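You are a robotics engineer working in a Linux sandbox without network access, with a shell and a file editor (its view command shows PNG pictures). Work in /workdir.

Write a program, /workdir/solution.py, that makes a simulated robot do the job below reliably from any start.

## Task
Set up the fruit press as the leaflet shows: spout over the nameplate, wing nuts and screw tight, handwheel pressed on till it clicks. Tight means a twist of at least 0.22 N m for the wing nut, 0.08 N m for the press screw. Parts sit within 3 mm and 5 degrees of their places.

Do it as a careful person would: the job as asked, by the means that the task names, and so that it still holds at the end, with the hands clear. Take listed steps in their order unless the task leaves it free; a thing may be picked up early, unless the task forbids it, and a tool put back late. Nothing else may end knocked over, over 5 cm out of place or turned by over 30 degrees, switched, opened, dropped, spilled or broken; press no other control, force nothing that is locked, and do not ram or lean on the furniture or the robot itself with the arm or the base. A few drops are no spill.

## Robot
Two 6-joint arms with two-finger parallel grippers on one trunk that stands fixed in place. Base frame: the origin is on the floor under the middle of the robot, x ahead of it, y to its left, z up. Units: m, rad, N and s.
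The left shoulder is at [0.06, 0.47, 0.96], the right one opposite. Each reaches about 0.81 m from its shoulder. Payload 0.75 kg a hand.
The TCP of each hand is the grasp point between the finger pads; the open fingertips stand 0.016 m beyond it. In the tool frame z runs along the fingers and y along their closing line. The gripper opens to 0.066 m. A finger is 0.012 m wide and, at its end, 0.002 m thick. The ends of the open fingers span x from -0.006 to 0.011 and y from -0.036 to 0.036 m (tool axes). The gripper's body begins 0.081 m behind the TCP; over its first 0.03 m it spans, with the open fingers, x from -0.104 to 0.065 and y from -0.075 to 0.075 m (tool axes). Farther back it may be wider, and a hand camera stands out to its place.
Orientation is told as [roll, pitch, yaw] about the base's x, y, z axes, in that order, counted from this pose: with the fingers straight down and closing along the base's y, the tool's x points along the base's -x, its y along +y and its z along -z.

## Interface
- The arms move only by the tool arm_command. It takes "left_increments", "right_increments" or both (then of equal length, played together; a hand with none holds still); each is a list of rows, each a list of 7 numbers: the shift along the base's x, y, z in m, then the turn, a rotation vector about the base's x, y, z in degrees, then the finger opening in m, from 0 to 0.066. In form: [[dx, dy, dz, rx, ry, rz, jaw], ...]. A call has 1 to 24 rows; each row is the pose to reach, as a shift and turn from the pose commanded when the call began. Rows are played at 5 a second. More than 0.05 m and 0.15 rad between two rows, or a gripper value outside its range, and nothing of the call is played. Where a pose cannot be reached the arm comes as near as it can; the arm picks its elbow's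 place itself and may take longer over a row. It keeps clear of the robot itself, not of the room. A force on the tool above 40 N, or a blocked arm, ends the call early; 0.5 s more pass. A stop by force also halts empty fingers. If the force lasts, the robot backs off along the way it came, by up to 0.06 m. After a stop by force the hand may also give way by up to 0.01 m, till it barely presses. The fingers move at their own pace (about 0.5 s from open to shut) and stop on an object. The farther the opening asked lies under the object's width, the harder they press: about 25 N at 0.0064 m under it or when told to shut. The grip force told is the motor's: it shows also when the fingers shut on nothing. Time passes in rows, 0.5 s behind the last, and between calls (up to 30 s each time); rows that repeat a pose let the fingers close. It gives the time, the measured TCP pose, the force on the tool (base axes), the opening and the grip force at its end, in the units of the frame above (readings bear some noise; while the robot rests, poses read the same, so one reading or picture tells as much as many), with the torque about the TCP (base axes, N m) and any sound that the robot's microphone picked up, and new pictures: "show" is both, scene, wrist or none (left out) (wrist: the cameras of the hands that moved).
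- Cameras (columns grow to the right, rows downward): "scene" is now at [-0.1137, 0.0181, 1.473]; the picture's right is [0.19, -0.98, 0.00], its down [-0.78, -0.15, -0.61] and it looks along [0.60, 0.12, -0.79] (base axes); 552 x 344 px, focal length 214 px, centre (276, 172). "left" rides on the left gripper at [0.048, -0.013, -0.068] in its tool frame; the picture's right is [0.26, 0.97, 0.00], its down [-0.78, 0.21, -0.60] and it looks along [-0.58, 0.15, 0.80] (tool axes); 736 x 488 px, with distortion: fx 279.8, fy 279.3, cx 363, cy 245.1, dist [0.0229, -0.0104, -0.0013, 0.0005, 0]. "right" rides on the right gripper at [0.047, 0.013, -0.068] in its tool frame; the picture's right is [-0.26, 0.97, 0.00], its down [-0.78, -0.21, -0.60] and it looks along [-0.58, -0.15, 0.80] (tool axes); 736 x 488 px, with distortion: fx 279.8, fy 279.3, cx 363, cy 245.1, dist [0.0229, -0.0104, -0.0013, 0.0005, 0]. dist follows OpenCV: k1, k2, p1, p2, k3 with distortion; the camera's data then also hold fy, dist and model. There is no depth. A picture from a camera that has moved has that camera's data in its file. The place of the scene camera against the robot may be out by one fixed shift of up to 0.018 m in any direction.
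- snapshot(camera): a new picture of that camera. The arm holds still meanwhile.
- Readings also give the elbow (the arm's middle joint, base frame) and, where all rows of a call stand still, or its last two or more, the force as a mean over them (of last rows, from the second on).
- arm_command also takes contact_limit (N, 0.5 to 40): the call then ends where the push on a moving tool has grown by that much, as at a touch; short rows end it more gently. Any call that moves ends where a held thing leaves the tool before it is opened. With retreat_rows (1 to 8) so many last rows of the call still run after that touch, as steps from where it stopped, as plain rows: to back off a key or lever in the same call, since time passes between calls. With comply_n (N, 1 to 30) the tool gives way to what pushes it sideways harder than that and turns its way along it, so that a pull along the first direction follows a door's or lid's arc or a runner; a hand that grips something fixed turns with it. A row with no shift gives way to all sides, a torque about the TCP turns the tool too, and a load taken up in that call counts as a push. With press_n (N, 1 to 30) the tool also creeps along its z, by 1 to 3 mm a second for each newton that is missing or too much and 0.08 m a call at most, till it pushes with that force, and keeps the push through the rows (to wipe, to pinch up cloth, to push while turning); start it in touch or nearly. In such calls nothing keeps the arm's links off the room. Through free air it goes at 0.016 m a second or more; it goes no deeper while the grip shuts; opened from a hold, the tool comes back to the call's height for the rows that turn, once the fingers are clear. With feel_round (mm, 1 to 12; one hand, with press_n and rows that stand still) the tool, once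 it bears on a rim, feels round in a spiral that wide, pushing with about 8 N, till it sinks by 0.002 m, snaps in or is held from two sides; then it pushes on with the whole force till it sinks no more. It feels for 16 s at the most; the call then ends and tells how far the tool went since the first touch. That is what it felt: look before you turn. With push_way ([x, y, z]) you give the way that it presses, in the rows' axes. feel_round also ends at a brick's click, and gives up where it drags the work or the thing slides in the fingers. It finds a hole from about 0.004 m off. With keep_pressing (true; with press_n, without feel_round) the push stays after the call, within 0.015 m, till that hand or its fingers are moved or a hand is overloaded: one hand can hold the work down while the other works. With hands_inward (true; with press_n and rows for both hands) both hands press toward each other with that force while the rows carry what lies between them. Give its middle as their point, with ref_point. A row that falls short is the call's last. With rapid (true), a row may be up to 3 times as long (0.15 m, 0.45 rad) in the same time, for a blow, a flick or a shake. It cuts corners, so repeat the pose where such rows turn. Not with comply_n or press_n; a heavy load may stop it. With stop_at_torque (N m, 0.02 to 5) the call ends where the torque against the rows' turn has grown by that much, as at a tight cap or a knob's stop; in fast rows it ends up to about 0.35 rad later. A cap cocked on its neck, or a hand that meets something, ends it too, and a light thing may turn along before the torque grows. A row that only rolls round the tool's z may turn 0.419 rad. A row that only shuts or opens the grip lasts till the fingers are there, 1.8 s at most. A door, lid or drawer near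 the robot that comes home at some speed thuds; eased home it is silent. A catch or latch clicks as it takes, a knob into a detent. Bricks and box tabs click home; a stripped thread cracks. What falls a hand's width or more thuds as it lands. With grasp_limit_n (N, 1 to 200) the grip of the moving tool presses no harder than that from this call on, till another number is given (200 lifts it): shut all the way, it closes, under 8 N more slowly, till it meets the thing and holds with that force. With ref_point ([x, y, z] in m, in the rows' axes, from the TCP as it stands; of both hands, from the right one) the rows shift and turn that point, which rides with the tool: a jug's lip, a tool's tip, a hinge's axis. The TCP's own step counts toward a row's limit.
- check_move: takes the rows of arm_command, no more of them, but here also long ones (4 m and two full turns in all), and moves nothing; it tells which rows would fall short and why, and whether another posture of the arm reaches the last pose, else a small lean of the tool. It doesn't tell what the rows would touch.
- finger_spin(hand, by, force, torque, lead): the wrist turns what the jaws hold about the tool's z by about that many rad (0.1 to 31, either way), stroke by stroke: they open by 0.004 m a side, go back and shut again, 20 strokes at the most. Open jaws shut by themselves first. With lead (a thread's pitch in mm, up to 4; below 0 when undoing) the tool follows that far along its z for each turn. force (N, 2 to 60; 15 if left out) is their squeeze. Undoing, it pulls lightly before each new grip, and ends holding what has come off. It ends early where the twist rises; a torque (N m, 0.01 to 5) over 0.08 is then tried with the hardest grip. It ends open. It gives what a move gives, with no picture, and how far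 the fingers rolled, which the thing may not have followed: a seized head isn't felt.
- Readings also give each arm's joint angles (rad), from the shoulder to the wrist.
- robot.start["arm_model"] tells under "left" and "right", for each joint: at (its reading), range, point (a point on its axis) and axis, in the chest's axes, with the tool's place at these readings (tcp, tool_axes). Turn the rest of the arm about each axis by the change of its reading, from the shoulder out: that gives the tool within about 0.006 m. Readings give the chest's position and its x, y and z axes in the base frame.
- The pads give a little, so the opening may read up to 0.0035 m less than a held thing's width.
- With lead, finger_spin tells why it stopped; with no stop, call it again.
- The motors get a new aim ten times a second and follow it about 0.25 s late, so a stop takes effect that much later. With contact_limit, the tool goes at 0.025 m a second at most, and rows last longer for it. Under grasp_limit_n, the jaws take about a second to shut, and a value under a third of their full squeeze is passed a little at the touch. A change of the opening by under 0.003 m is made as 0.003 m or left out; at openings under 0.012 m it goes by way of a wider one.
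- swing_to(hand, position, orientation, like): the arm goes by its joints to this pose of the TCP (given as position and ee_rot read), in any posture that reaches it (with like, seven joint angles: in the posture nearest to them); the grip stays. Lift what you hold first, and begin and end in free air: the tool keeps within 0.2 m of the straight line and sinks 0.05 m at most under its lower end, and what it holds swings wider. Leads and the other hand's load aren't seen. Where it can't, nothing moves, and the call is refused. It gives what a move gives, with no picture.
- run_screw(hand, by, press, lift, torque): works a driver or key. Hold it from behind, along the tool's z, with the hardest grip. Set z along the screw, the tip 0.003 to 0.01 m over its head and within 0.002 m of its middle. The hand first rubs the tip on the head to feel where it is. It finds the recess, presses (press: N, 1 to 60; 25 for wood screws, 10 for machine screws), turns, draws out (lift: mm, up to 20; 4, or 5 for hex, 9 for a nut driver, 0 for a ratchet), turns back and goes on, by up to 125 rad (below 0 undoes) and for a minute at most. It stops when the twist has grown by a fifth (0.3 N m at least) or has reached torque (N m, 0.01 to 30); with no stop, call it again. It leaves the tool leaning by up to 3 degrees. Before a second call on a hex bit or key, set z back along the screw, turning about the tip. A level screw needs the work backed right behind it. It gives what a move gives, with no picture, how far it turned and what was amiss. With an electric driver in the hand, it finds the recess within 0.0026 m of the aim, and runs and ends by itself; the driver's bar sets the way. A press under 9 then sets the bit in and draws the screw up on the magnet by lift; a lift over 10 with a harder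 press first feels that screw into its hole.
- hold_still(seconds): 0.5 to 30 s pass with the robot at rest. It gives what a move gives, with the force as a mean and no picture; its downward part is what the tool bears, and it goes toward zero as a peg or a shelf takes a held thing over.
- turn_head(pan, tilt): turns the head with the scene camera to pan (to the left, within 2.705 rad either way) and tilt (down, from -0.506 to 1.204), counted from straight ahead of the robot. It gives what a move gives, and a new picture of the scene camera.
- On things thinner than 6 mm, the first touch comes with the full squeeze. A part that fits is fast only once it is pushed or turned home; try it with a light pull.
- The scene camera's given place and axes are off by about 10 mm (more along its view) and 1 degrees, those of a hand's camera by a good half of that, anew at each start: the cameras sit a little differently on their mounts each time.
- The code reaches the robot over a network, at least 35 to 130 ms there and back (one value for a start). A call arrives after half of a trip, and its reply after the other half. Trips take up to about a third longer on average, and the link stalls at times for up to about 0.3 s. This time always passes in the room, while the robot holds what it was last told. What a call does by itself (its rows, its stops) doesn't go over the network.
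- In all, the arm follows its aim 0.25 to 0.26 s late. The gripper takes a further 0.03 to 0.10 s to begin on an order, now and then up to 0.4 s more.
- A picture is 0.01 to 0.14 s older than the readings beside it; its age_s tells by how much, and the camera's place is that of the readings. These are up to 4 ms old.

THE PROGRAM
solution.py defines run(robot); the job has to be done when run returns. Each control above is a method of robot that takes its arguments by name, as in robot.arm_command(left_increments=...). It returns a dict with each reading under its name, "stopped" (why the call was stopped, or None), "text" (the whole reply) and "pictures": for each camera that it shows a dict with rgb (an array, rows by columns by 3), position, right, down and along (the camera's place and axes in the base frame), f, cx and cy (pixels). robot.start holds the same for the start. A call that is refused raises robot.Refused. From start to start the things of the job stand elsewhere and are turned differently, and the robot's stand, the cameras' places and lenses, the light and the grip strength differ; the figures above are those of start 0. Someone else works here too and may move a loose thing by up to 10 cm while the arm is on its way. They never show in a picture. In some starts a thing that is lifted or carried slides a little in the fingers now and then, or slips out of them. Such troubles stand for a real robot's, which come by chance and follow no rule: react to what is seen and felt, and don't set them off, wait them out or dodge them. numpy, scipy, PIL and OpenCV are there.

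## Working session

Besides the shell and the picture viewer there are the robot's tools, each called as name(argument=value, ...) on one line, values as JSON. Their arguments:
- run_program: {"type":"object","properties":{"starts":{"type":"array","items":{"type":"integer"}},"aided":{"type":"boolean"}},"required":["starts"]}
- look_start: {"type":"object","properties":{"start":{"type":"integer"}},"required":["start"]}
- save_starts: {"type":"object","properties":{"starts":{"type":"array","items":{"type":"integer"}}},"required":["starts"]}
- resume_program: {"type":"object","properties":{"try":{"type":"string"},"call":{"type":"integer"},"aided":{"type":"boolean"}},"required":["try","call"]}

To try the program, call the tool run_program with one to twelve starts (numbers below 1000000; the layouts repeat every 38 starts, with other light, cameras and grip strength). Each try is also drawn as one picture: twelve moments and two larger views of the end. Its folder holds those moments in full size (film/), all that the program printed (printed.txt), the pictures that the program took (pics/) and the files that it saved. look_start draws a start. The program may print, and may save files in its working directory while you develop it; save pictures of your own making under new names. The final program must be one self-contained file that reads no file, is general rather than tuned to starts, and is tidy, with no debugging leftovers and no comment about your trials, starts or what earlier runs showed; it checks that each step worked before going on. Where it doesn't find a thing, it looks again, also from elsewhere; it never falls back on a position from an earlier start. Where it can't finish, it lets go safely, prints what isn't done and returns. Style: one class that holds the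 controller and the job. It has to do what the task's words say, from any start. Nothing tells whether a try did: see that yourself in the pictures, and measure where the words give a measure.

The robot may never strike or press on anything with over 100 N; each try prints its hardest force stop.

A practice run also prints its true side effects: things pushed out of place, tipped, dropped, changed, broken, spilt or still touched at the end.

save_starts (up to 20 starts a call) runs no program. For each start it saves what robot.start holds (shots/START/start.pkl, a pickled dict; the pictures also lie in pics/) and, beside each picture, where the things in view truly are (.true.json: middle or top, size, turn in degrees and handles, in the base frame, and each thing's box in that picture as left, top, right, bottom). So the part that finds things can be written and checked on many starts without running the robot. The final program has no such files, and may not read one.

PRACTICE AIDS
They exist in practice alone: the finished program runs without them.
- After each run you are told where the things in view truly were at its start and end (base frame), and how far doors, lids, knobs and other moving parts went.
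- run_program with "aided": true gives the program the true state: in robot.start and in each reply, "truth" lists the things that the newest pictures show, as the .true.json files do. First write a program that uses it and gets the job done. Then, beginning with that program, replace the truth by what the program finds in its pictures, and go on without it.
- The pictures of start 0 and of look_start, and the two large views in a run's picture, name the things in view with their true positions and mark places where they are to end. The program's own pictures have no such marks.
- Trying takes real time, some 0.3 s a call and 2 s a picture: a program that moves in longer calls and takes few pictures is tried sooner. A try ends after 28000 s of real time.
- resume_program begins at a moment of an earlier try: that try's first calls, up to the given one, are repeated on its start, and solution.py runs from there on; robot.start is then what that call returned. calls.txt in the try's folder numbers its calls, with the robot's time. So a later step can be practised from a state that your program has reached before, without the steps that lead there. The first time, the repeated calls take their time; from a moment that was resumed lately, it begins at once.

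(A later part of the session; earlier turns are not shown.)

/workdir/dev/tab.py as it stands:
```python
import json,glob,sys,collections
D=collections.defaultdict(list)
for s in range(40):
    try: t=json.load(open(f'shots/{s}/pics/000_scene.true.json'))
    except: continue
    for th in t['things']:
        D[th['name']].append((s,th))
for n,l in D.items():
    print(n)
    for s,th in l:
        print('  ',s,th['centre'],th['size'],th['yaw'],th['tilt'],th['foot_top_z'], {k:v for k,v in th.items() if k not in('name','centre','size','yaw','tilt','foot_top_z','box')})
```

```bash
cd /workdir; cat > dev/plotlay.py <<'E'
import json,numpy as np,cv2
col={'press base':(60,120,200),'juice pan':(200,200,200),'slatted basket':(80,200,255),'apple pulp bag':(180,255,255),'pressing plate':(0,200,200),'thrust block':(0,60,140),'press beam':(0,0,255),'wing nut':(0,255,0),'press screw':(255,100,0),'handwheel':(200,0,200),'screw holder':(255,255,0)}
tiles=[]
S=260
for s in range(38):
    t=json.load(open(f'shots/{s}/pics/000_scene.true.json'))
    im=np.zeros((190,400,3),np.uint8)+30
    P=lambda x,y:(int(200-y*S),int(225-x*S))
    for th in t['things']:
        c=np.array(th['centre'][:2]);a=np.radians(th['yaw']);sz=th['size']
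        ex=np.array([np.cos(a),np.sin(a)]);ey=np.array([-ex[1],ex[0]])
        n=th['name']
        if n in('press base','press beam','wing nut','screw holder','juice pan'):
            pts=[P(*(c+ex*i*sz[0]/2+ey*j*sz[1]/2)) for i,j in((1,1),(1,-1),(-1,-1),(-1,1))]
            cv2.polylines(im,[np.array(pts)],True,col[n])
            if n in('press base','juice pan'): cv2.line(im,P(*c),P(*(c-ey*sz[1]/2)),col[n])
        elif n=='press screw': cv2.line(im,P(*(c-ex*.033)),P(*(c+ex*.033)),col[n],2)
        else: cv2.circle(im,P(*c),int(sz[0]/2*S),col[n])
    cv2.putText(im,str(s),(3,15),0,.5,(255,255,255));cv2.rectangle(im,(0,0),(399,189),(90,90,90))
    tiles.append(im)
tiles+= [tiles[0]*0]*2
cv2.imwrite('dev/lay.png',np.vstack([np.hstack(tiles[i:i+5]) for i in range(0,40,5)]))
E
python3 dev/plotlay.py; python3 dev/tab.py | awk '/^[a-z]/{n=$0; print; k=0} {k++} k>1&&k<4' ; python3 - <<'E'
import json,collections,numpy as np
D=collections.defaultdict(list)
for s in range(38):
    t=json.load(open(f'/workdir/shots/{s}/pics/000_scene.true.json'))
    if len(t['things'])!=12: print(s,len(t['things']))
    for th in t['things']: D[th['name']].append(th['centre']+th['size'])
for n,l in D.items():
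    l=np.array(l);print(n,l.min(0),l.max(0))
E
```

```text
press base
   0 [0.58, 0.089, 0.833] [0.26, 0.16, 0.186] -100.0 0 [0.74, 0.926] {}
   1 [0.517, -0.043, 0.833] [0.26, 0.16, 0.186] -94.0 0 [0.74, 0.926] {}
juice pan
   0 [0.633, 0.355, 0.752] [0.14, 0.17, 0.024] 106.0 0 [0.74, 0.764] {}
   1 [0.581, 0.215, 0.752] [0.14, 0.17, 0.024] -60.0 0 [0.74, 0.764] {}
slatted basket
   0 [0.67, -0.123, 0.775] [0.102, 0.102, 0.07] -87.0 0 [0.74, 0.81] {}
   1 [0.331, -0.384, 0.775] [0.102, 0.102, 0.07] -169.0 0 [0.74, 0.81] {}
apple pulp bag
   0 [0.675, -0.282, 0.77] [0.08, 0.08, 0.06] 57.0 0 [0.74, 0.8] {}
   1 [0.566, -0.452, 0.77] [0.08, 0.08, 0.06] -21.0 0 [0.74, 0.8] {}
pressing plate
   0 [0.631, 0.525, 0.763] [0.083, 0.083, 0.046] 24.0 0 [0.74, 0.786] {}
   1 [0.497, 0.391, 0.763] [0.083, 0.083, 0.046] -71.0 0 [0.74, 0.786] {}
thrust block
   0 [0.44, 0.34, 0.753] [0.05, 0.05, 0.026] 38.0 0 [0.74, 0.766] {}
   1 [0.391, 0.279, 0.753] [0.05, 0.05, 0.026] -103.0 0 [0.74, 0.766] {}
press beam
   0 [0.412, 0.063, 0.752] [0.236, 0.032, 0.024] -98.0 0 [0.74, 0.764] {}
   1 [0.352, 0.0, 0.752] [0.236, 0.032, 0.024] -99.0 0 [0.74, 0.764] {}
wing nut
   0 [0.43, 0.501, 0.75] [0.041, 0.018, 0.02] -102.0 0 [0.74, 0.76] {}
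   0 [0.482, -0.371, 0.75] [0.041, 0.018, 0.02] -67.0 0 [0.74, 0.76] {}
press screw
   0 [0.555, -0.255, 0.751] [0.025, 0.029, 0.067] 173.0 79 [0.732, 0.77] {}
   1 [0.366, -0.217, 0.751] [0.025, 0.029, 0.067] -87.0 79 [0.732, 0.77] {}
handwheel
   0 [0.436, -0.142, 0.75] [0.054, 0.054, 0.02] 169.0 0 [0.74, 0.76] {}
   1 [0.405, -0.501, 0.75] [0.054, 0.054, 0.02] 62.0 0 [0.74, 0.76] {}
screw holder
   0 [0.546, -0.175, 0.765] [0.05, 0.05, 0.05] -90.0 0 [0.74, 0.79] {}
   1 [0.446, -0.325, 0.765] [0.05, 0.05, 0.05] -90.0 0 [0.74, 0.79] {}
fruit press leaflet
   8 [0.733, 0.02, 0.873] [0.42, 0.193, 0.265] -90.0 0 [0.74, 1.005] {}
   11 [0.7, -0.011, 0.873] [0.42, 0.193, 0.265] -88.0 0 [0.74, 1.005] {}
juice pitcher
   8 [0.752, -0.472, 0.815] [0.134, 0.095, 0.151] -70.0 0 [0.74, 0.891] {'handles': [[0.772, -0.528, 0.831]]}
   11 [0.752, -0.421, 0.815] [0.134, 0.095, 0.151] -70.0 0 [0.74, 0.891] {'handles': [[0.772, -0.478, 0.831]]}
crab apple
   28 [0.717, 0.53, 0.762] [0.039, 0.039, 0.038] 17.0 4 [0.741, 0.783] {}
8 14
11 14
13 13
18 13
26 11
28 14
33 13
36 13
press base [ 0.425 -0.104  0.833  0.26   0.16   0.186] [0.621 0.171 0.833 0.26  0.16  0.186]
juice pan [0.411 0.161 0.752 0.14  0.17  0.024] [0.663 0.433 0.752 0.14  0.17  0.024]
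slatted basket [ 0.29  -0.459  0.775  0.102  0.102  0.07 ] [ 0.694 -0.072  0.775  0.102  0.102  0.07 ]
apple pulp bag [ 0.245 -0.56   0.77   0.08   0.08   0.06 ] [ 0.74  -0.141  0.77   0.08   0.08   0.06 ]
pressing plate [0.288 0.26  0.763 0.083 0.083 0.046] [0.631 0.576 0.763 0.083 0.083 0.046]
thrust block [ 0.235 -0.004  0.753  0.05   0.05   0.026] [0.597 0.487 0.753 0.05  0.05  0.026]
press beam [ 0.222 -0.314  0.752  0.236  0.032  0.024] [0.58  0.21  0.752 0.236 0.032 0.024]
wing nut [ 0.227 -0.608  0.75   0.041  0.018  0.02 ] [0.701 0.59  0.75  0.041 0.018 0.02 ]
press screw [ 0.223 -0.605  0.751  0.025  0.029  0.067] [0.635 0.041 0.751 0.025 0.029 0.067]
handwheel [ 0.234 -0.542  0.75   0.054  0.054  0.02 ] [ 0.693 -0.085  0.75   0.054  0.054  0.02 ]
screw holder [ 0.296 -0.375  0.765  0.05   0.05   0.05 ] [ 0.546 -0.175  0.765  0.05   0.05   0.05 ]
fruit press leaflet [ 0.7   -0.107  0.873  0.42   0.193  0.265] [0.736 0.121 0.873 0.42  0.193 0.265]
juice pitcher [ 0.752 -0.472  0.815  0.134  0.095  0.151] [ 0.802 -0.372  0.815  0.134  0.095  0.151]
crab apple [0.717 0.53  0.762 0.039 0.039 0.038] [0.717 0.53  0.762 0.039 0.039 0.038]Traceback (most recent call last):
  File "/workdir/dev/plotlay.py", line 18, in <module>
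    else: cv2.circle(im,P(*c),int(sz[0]/2*S),col[n])
                                             ~~~^^^
KeyError: 'fruit press leaflet'
```

View /workdir/dev/lay.png

```text
The path /workdir/dev/lay.png does not exist. Please provide a valid path.
```

```bash
cd /workdir; sed -i "s/^        n=th\['name'\]/        n=th['name']\n        if n not in col: continue/" dev/plotlay.py; python3 dev/plotlay.py
```

```text
(no output)
```

View /workdir/dev/lay.png

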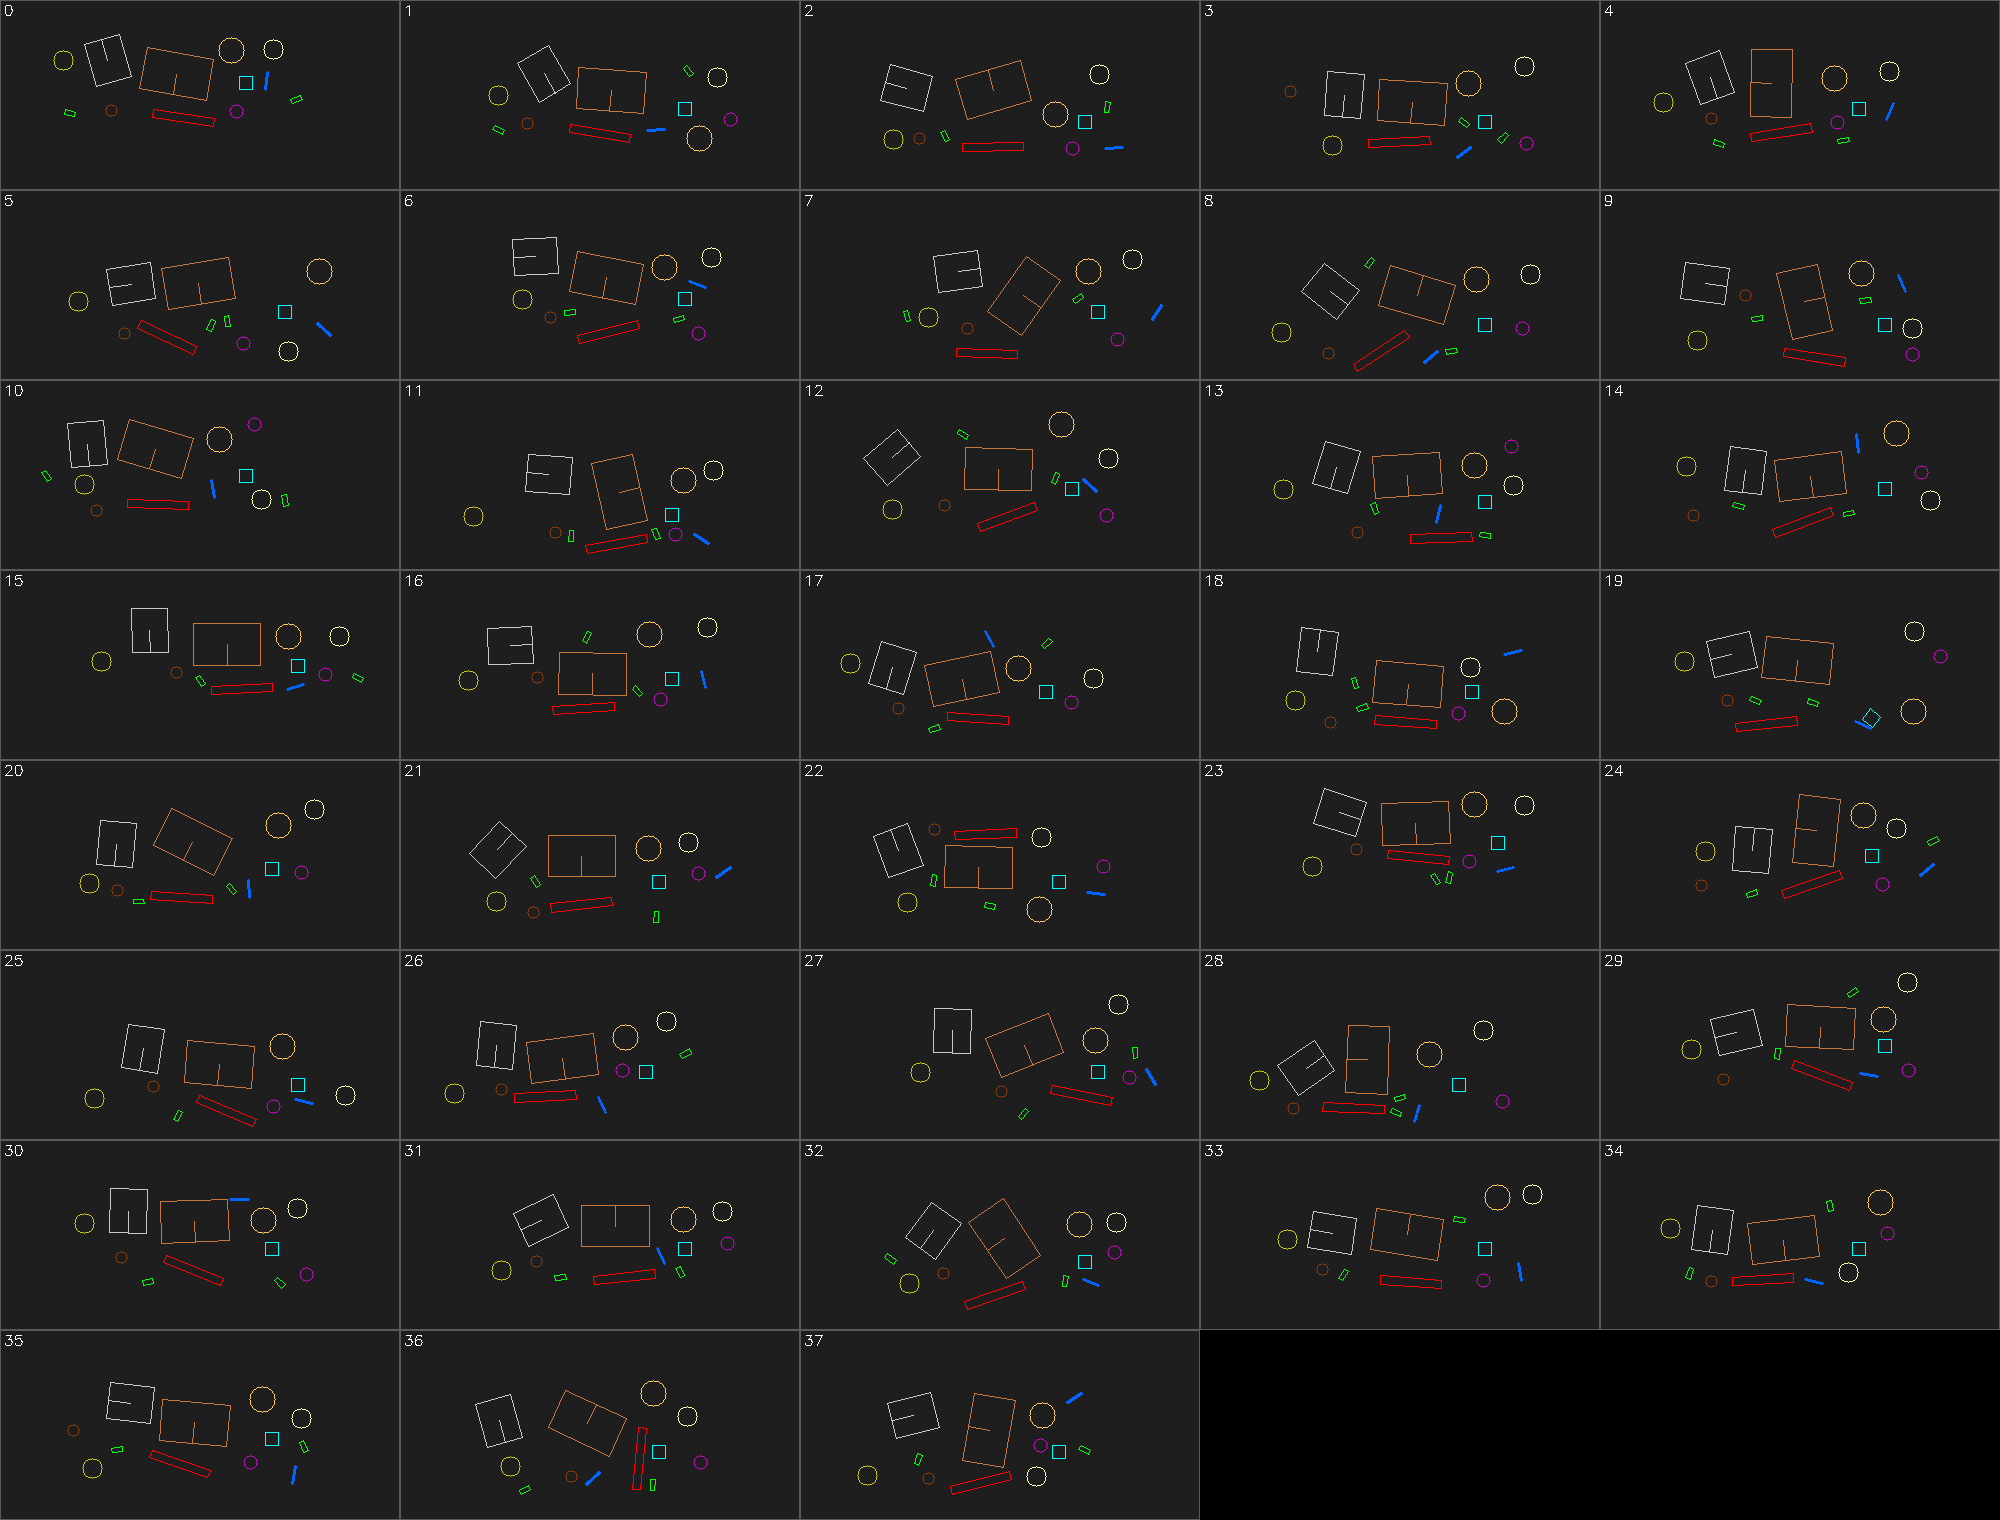

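```bash
cd /workdir; python3 - <<'E'
import pickle,numpy as np
np.set_printoptions(precision=4,suppress=True,linewidth=150)
for s in [0,1,2,7,23,38]:
    st=pickle.load(open(f'shots/{s}/start.pkl','rb'))
    for h in('left','right'):
        m=st['arm_model'][h];P=np.array(m['point']);t=np.array(m['tcp'])
        p=st['pictures'][h]
        print(s,h,P[1],np.linalg.norm(P[3]-P[1]).round(4),np.linalg.norm(P[5]-P[3]).round(4),np.linalg.norm(t-P[5]).round(4),st['chest position'],p['f'],p['fy'],p['cx'],p['cy'],p['dist'])
    p=st['pictures']['scene'];print({k:v for k,v in p.items() if k!='rgb'})
E
cat > solution.py <<'E'
import os, sys, numpy as np
from scipy.spatial.transform import Rotation as Rot
def run(robot):
    print(os.getcwd(), os.listdir('.'), os.path.exists('/workdir/dev'), sys.version, __file__ if '__file__' in globals() else None)
    print([a for a in dir(robot) if not a.startswith('_')])
    def go(hand, d, rv, jaw=0.066, show='none'):
        n=int(max(np.ceil(np.linalg.norm(d)/0.04), np.ceil(np.linalg.norm(rv)/7),1))
        rows=[list(np.array(d)*(i+1)/n)+list(np.array(rv)*(i+1)/n)+[jaw] for i in range(n)]
        r=robot.arm_command(**{hand+'_increments':rows,'show':show})
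        print(r['text']); return r
    go('right',[0,-0.2,0.1],[0,0,0])
    go('left',[0.25,0.08,0.0],[0,-35,0],show='both')
    go('left',[0.08,0.0,-0.03],[0,-15,0],show='wrist')
    go('left',[0.04,-0.05,0.0],[0,-15,0],show='wrist')
    go('left',[0.0,-0.08,0.0],[0,0,-20],show='wrist')
E
```

```text
0 left [0.06 0.47 0.  ] 0.3059 0.3 0.1997 [-0.0, -0.0001, 0.96] 279.8 279.3 363.0 245.1 [ 0.0229 -0.0104 -0.0013  0.0005  0.    ]
0 right [ 0.06 -0.47  0.  ] 0.3059 0.3 0.1997 [-0.0, -0.0001, 0.96] 279.8 279.3 363.0 245.1 [ 0.0229 -0.0104 -0.0013  0.0005  0.    ]
{'position': array([-0.1137,  0.0181,  1.473 ]), 'right': array([ 0.1912, -0.9816,  0.    ]), 'down': array([-0.7763, -0.1512, -0.6119]), 'along': array([ 0.6006,  0.117 , -0.7909]), 'f': 213.9, 'cx': 276.0, 'cy': 172.0, 'age_s': 0.045}
1 left [0.06 0.47 0.  ] 0.3058 0.3 0.1998 [-0.0001, 0.0001, 0.96] 279.8 279.3 363.0 245.1 [ 0.0229 -0.0104 -0.0013  0.0005  0.    ]
1 right [ 0.06 -0.47  0.  ] 0.3059 0.3 0.1997 [-0.0001, 0.0001, 0.96] 279.8 279.3 363.0 245.1 [ 0.0229 -0.0104 -0.0013  0.0005  0.    ]
{'position': array([-0.1106, -0.024 ,  1.4781]), 'right': array([-0.2416, -0.9704,  0.    ]), 'down': array([-0.7349,  0.183 , -0.653 ]), 'along': array([ 0.6337, -0.1578, -0.7573]), 'f': 226.4, 'cx': 276.0, 'cy': 172.0, 'age_s': 0.098}
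2 left [0.06 0.47 0.  ] 0.3059 0.2999 0.1997 [-0.0001, 0.0001, 0.9599] 279.8 279.3 363.0 245.1 [ 0.0229 -0.0104 -0.0013  0.0005  0.    ]
2 right [ 0.06 -0.47  0.  ] 0.3059 0.3 0.1997 [-0.0001, 0.0001, 0.9599] 279.8 279.3 363.0 245.1 [ 0.0229 -0.0104 -0.0013  0.0005  0.    ]
{'position': array([-0.1001,  0.001 ,  1.4891]), 'right': array([ 0.0086, -1.    ,  0.    ]), 'down': array([-0.6838, -0.0059, -0.7296]), 'along': array([ 0.7296,  0.0063, -0.6839]), 'f': 252.9, 'cx': 276.0, 'cy': 172.0, 'age_s': 0.026}
7 left [0.06 0.47 0.  ] 0.3059 0.3 0.1997 [0.0001, -0.0001, 0.9599] 279.8 279.3 363.0 245.1 [ 0.0229 -0.0104 -0.0013  0.0005  0.    ]
7 right [ 0.06 -0.47  0.  ] 0.3059 0.3 0.1998 [0.0001, -0.0001, 0.9599] 279.8 279.3 363.0 245.1 [ 0.0229 -0.0104 -0.0013  0.0005  0.    ]
{'position': array([-0.1016, -0.0039,  1.4868]), 'right': array([-0.0369, -0.9993,  0.    ]), 'down': array([-0.6987,  0.0258, -0.715 ]), 'along': array([ 0.7145, -0.0264, -0.6992]), 'f': 255.3, 'cx': 276.0, 'cy': 172.0, 'age_s': 0.064}
23 left [0.06 0.47 0.  ] 0.3059 0.3 0.1997 [0.0, 0.0001, 0.9602] 279.8 279.3 363.0 245.1 [ 0.0229 -0.0104 -0.0013  0.0005  0.    ]
23 right [ 0.06 -0.47  0.  ] 0.3059 0.3 0.1997 [0.0, 0.0001, 0.9602] 279.8 279.3 363.0 245.1 [ 0.0229 -0.0104 -0.0013  0.0005  0.    ]
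{'position': array([-0.1093,  0.0148,  1.4774]), 'right': array([ 0.1496, -0.9887,  0.    ]), 'down': array([-0.7534, -0.114 , -0.6476]), 'along': array([ 0.6403,  0.0969, -0.762 ]), 'f': 271.1, 'cx': 276.0, 'cy': 172.0, 'age_s': 0.113}
38 left [0.06 0.47 0.  ] 0.3059 0.3 0.1997 [0.0002, 0.0002, 0.9599] 279.8 279.3 363.0 245.1 [ 0.0229 -0.0104 -0.0013  0.0005  0.    ]
38 right [ 0.06 -0.47  0.  ] 0.3059 0.3001 0.1997 [0.0002, 0.0002, 0.9599] 279.8 279.3 363.0 245.1 [ 0.0229 -0.0104 -0.0013  0.0005  0.    ]
{'position': array([-0.0992,  0.0139,  1.4921]), 'right': array([ 0.1281, -0.9918,  0.    ]), 'down': array([-0.6575, -0.0849, -0.7487]), 'along': array([ 0.7425,  0.0959, -0.663 ]), 'f': 249.7, 'cx': 276.0, 'cy': 172.0, 'age_s': 0.052}
```

run_program(starts=[0], aided=true)

```text
start 0: the program ran to its end; ended at 7 s after 5 calls; force stops 0; side effects: none; picture: runs/004_start0/film.png
truly, at the start (base frame, m): press base middle [0.58, 0.089, 0.833], turned -100.0 degrees; juice pan middle [0.633, 0.355, 0.752], turned 106.0 degrees; slatted basket middle [0.67, -0.123, 0.775], turned -87.0 degrees; apple pulp bag middle [0.675, -0.282, 0.77], turned 57.0 degrees; pressing plate middle [0.631, 0.525, 0.763], turned 24.0 degrees; thrust block middle [0.44, 0.34, 0.753], turned 38.0 degrees; press beam middle [0.412, 0.063, 0.752], turned -98.0 degrees; wing nut middle [0.43, 0.501, 0.75], turned -102.0 degrees; wing nut middle [0.482, -0.371, 0.75], turned -67.0 degrees; press screw middle [0.555, -0.255, 0.751], turned 173.0 degrees; handwheel middle [0.436, -0.142, 0.75], turned 169.0 degrees; screw holder middle [0.546, -0.175, 0.765], turned -90.0 degrees
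truly, at the end (base frame, m): press base middle [0.58, 0.089, 0.833], turned -100.0 degrees; juice pan middle [0.633, 0.355, 0.752], turned 106.0 degrees; slatted basket middle [0.67, -0.123, 0.775], turned -87.0 degrees; apple pulp bag middle [0.675, -0.282, 0.77], turned 57.0 degrees; pressing plate middle [0.631, 0.525, 0.763], turned 24.0 degrees; thrust block middle [0.44, 0.34, 0.753], turned 38.0 degrees; press beam middle [0.412, 0.063, 0.752], turned -98.0 degrees; wing nut middle [0.482, -0.371, 0.75], turned -67.0 degrees; press screw middle [0.555, -0.255, 0.751], turned 173.0 degrees; handwheel middle [0.436, -0.142, 0.75], turned 169.0 degrees; fruit press leaflet middle [0.916, 0.125, 0.873], turned -86.0 degrees; screw holder middle [0.546, -0.175, 0.765], turned -90.0 degrees
1, 0.96]
chest axes: [[1.0, 0.0, 0.0], [0.0, 1.0, 0.0], [0.0, 0.0, 1.0]]
head pan, tilt: [0.192, 0.913]
clock: 5.0
left_position: [0.6371, 0.2471, 1.0147]
left_ee_rot: [0.016, -0.847, -0.016]
left_force: [-3.8, 2.0, -0.5]
left_ft_torque: [0.0, 0.11, 0.04]
left_gripper_width: 0.066
left_grasp_force: 0.0
left_joint angles: [0.482, 0.464, 0.0, 1.29, -0.581, 0.691, 0.792]
left_elbow: [0.2259, 0.383, 1.2021]
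right_position: [0.3332, -0.316, 1.095]
right_ee_rot: [-0.002, 0.016, 0.004]
right_force: [2.6, 2.6, 0.6]
right_ft_torque: [0.05, -0.1, -0.04]
right_gripper_width: 0.066
right_grasp_force: 0.0
right_joint angles: [0.51, -0.136, 0.0, 1.609, 0.007, 1.684, 0.506]
right_elbow: [0.076, -0.4611, 1.2649]
left joints allow a turn about the tool's z of: [3.84, -2.269]
chest position: [-0.0, -0.0001, 0.96]
chest axes: [[1.0, 0.0, 0.0], [0.0, 1.0, 0.0], [0.0, 0.0, 1.0]]
head pan, tilt: [0.192, 0.913]
clock: 6.1
left_position: [0.6784, 0.1987, 1.0139]
left_ee_rot: [0.018, -1.108, -0.014]
left_force: [-3.9, 2.8, 0.7]
left_ft_torque: [0.05, 0.01, 0.09]
left_gripper_width: 0.066
left_grasp_force: 0.0
left_joint angles: [0.555, 0.628, 0.0, 1.159, -1.051, 0.583, 1.234]
left_elbow: [0.2509, 0.3521, 1.1679]
right_position: [0.333, -0.316, 1.095]
right_ee_rot: [-0.002, 0.017, 0.004]
right_force: [2.1, 2.1, 0.2]
right_ft_torque: [0.04, -0.07, -0.04]
right_gripper_width: 0.066
right_grasp_force: 0.0
right_joint angles: [0.51, -0.136, 0.0, 1.609, 0.007, 1.684, 0.506]
right_elbow: [0.076, -0.4611, 1.2649]
left joints allow a turn about the tool's z of: [4.189, -1.745]
chest position: [-0.0, -0.0001, 0.96]
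chest axes: [[1.0, 0.0, 0.0], [0.0, 1.0, 0.0], [0.0, 0.0, 1.0]]
head pan, tilt: [0.192, 0.913]
clock: 7.4
left_position: [0.6786, 0.1189, 1.0139]
left_ee_rot: [0.023, -1.11, -0.368]
left_force: [-4.7, 3.6, 0.8]
left_ft_torque: [0.04, 0.05, 0.04]
left_gripper_width: 0.066
left_grasp_force: 0.0
left_joint angles: [0.574, 0.705, 0.0, 1.025, -0.592, 0.374, 0.651]
left_elbow: [0.2611, 0.34, 1.15]
right_position: [0.3329, -0.3161, 1.095]
right_ee_rot: [-0.002, 0.017, 0.004]
right_force: [2.6, 1.5, 0.9]
right_ft_torque: [0.0, -0.01, -0.07]
right_gripper_width: 0.066
right_grasp_force: 0.0
right_joint angles: [0.51, -0.138, 0.0, 1.609, 0.007, 1.686, 0.506]
right_elbow: [0.076, -0.4611, 1.2649]
left joints allow a turn about the tool's z of: [3.665, -2.443]
chest position: [-0.0, -0.0001, 0.96]
chest axes: [[1.0, 0.0, 0.0], [0.0, 1.0, 0.0], [0.0, 0.0, 1.0]]
head pan, tilt: [0.192, 0.913]
```

```bash
cd /workdir; ls -R runs/004_start0; head -5 runs/004_start0/printed.txt; cat runs/004_start0/calls.txt | cut -c1-200
```

```text
runs/004_start0:
calls.txt
film
film.png
pics
printed.txt
solution.py

runs/004_start0/film:
00_0s.png
01_0s.png
02_0s.png
03_4s.png
04_4s.png
05_4s.png
06_4s.png
07_4s.png
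08_4s.png
09_7s.png
10_7s.png
11_7s.png

runs/004_start0/pics:
000_left.json
000_left.png
000_right.json
000_right.png
000_scene.json
000_scene.png
002_left.json
002_left.png
002_scene.json
002_scene.png
003_left.json
003_left.png
004_left.json
004_left.png
005_left.json
005_left.png
/workdir/runs/004_start0 ['.link', 'solution.py', 'printed.txt', 'pics'] True 3.13.15 (main, Aug  5 2026, 12:25:43) [GCC 15.3.0] solution.py
['Refused', 'start']
clock: 1.8
left_position: [0.3121, 0.1665, 1.0506]
left_ee_rot: [0.012, 0.009, -0.004]
1 1.8 s arm_command
2 3.8 s arm_command
3 5.0 s arm_command
4 6.1 s arm_command
5 7.4 s arm_command
```

View /workdir/runs/004_start0/film.png

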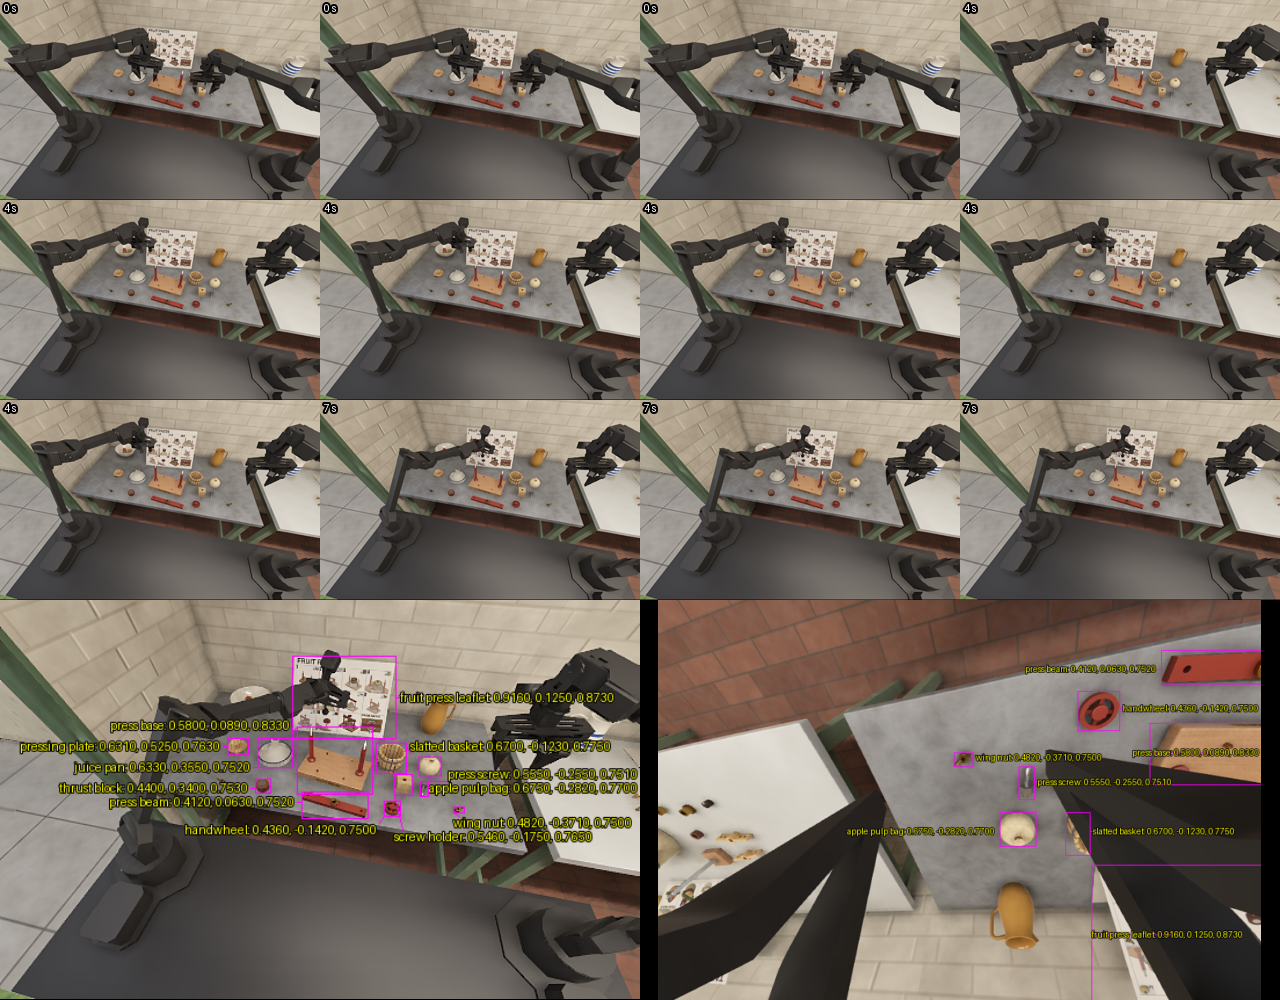

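```bash
cd /workdir; python3 -c "
import cv2,numpy as np
ims=[cv2.rotate(cv2.imread(f'runs/004_start0/pics/00{i}_left.png'),cv2.ROTATE_180) for i in (2,3,4,5)]
cv2.imwrite('dev/v.png',np.vstack([np.hstack(ims[:2]),np.hstack(ims[2:])]))"
```

```text
(no output)
```

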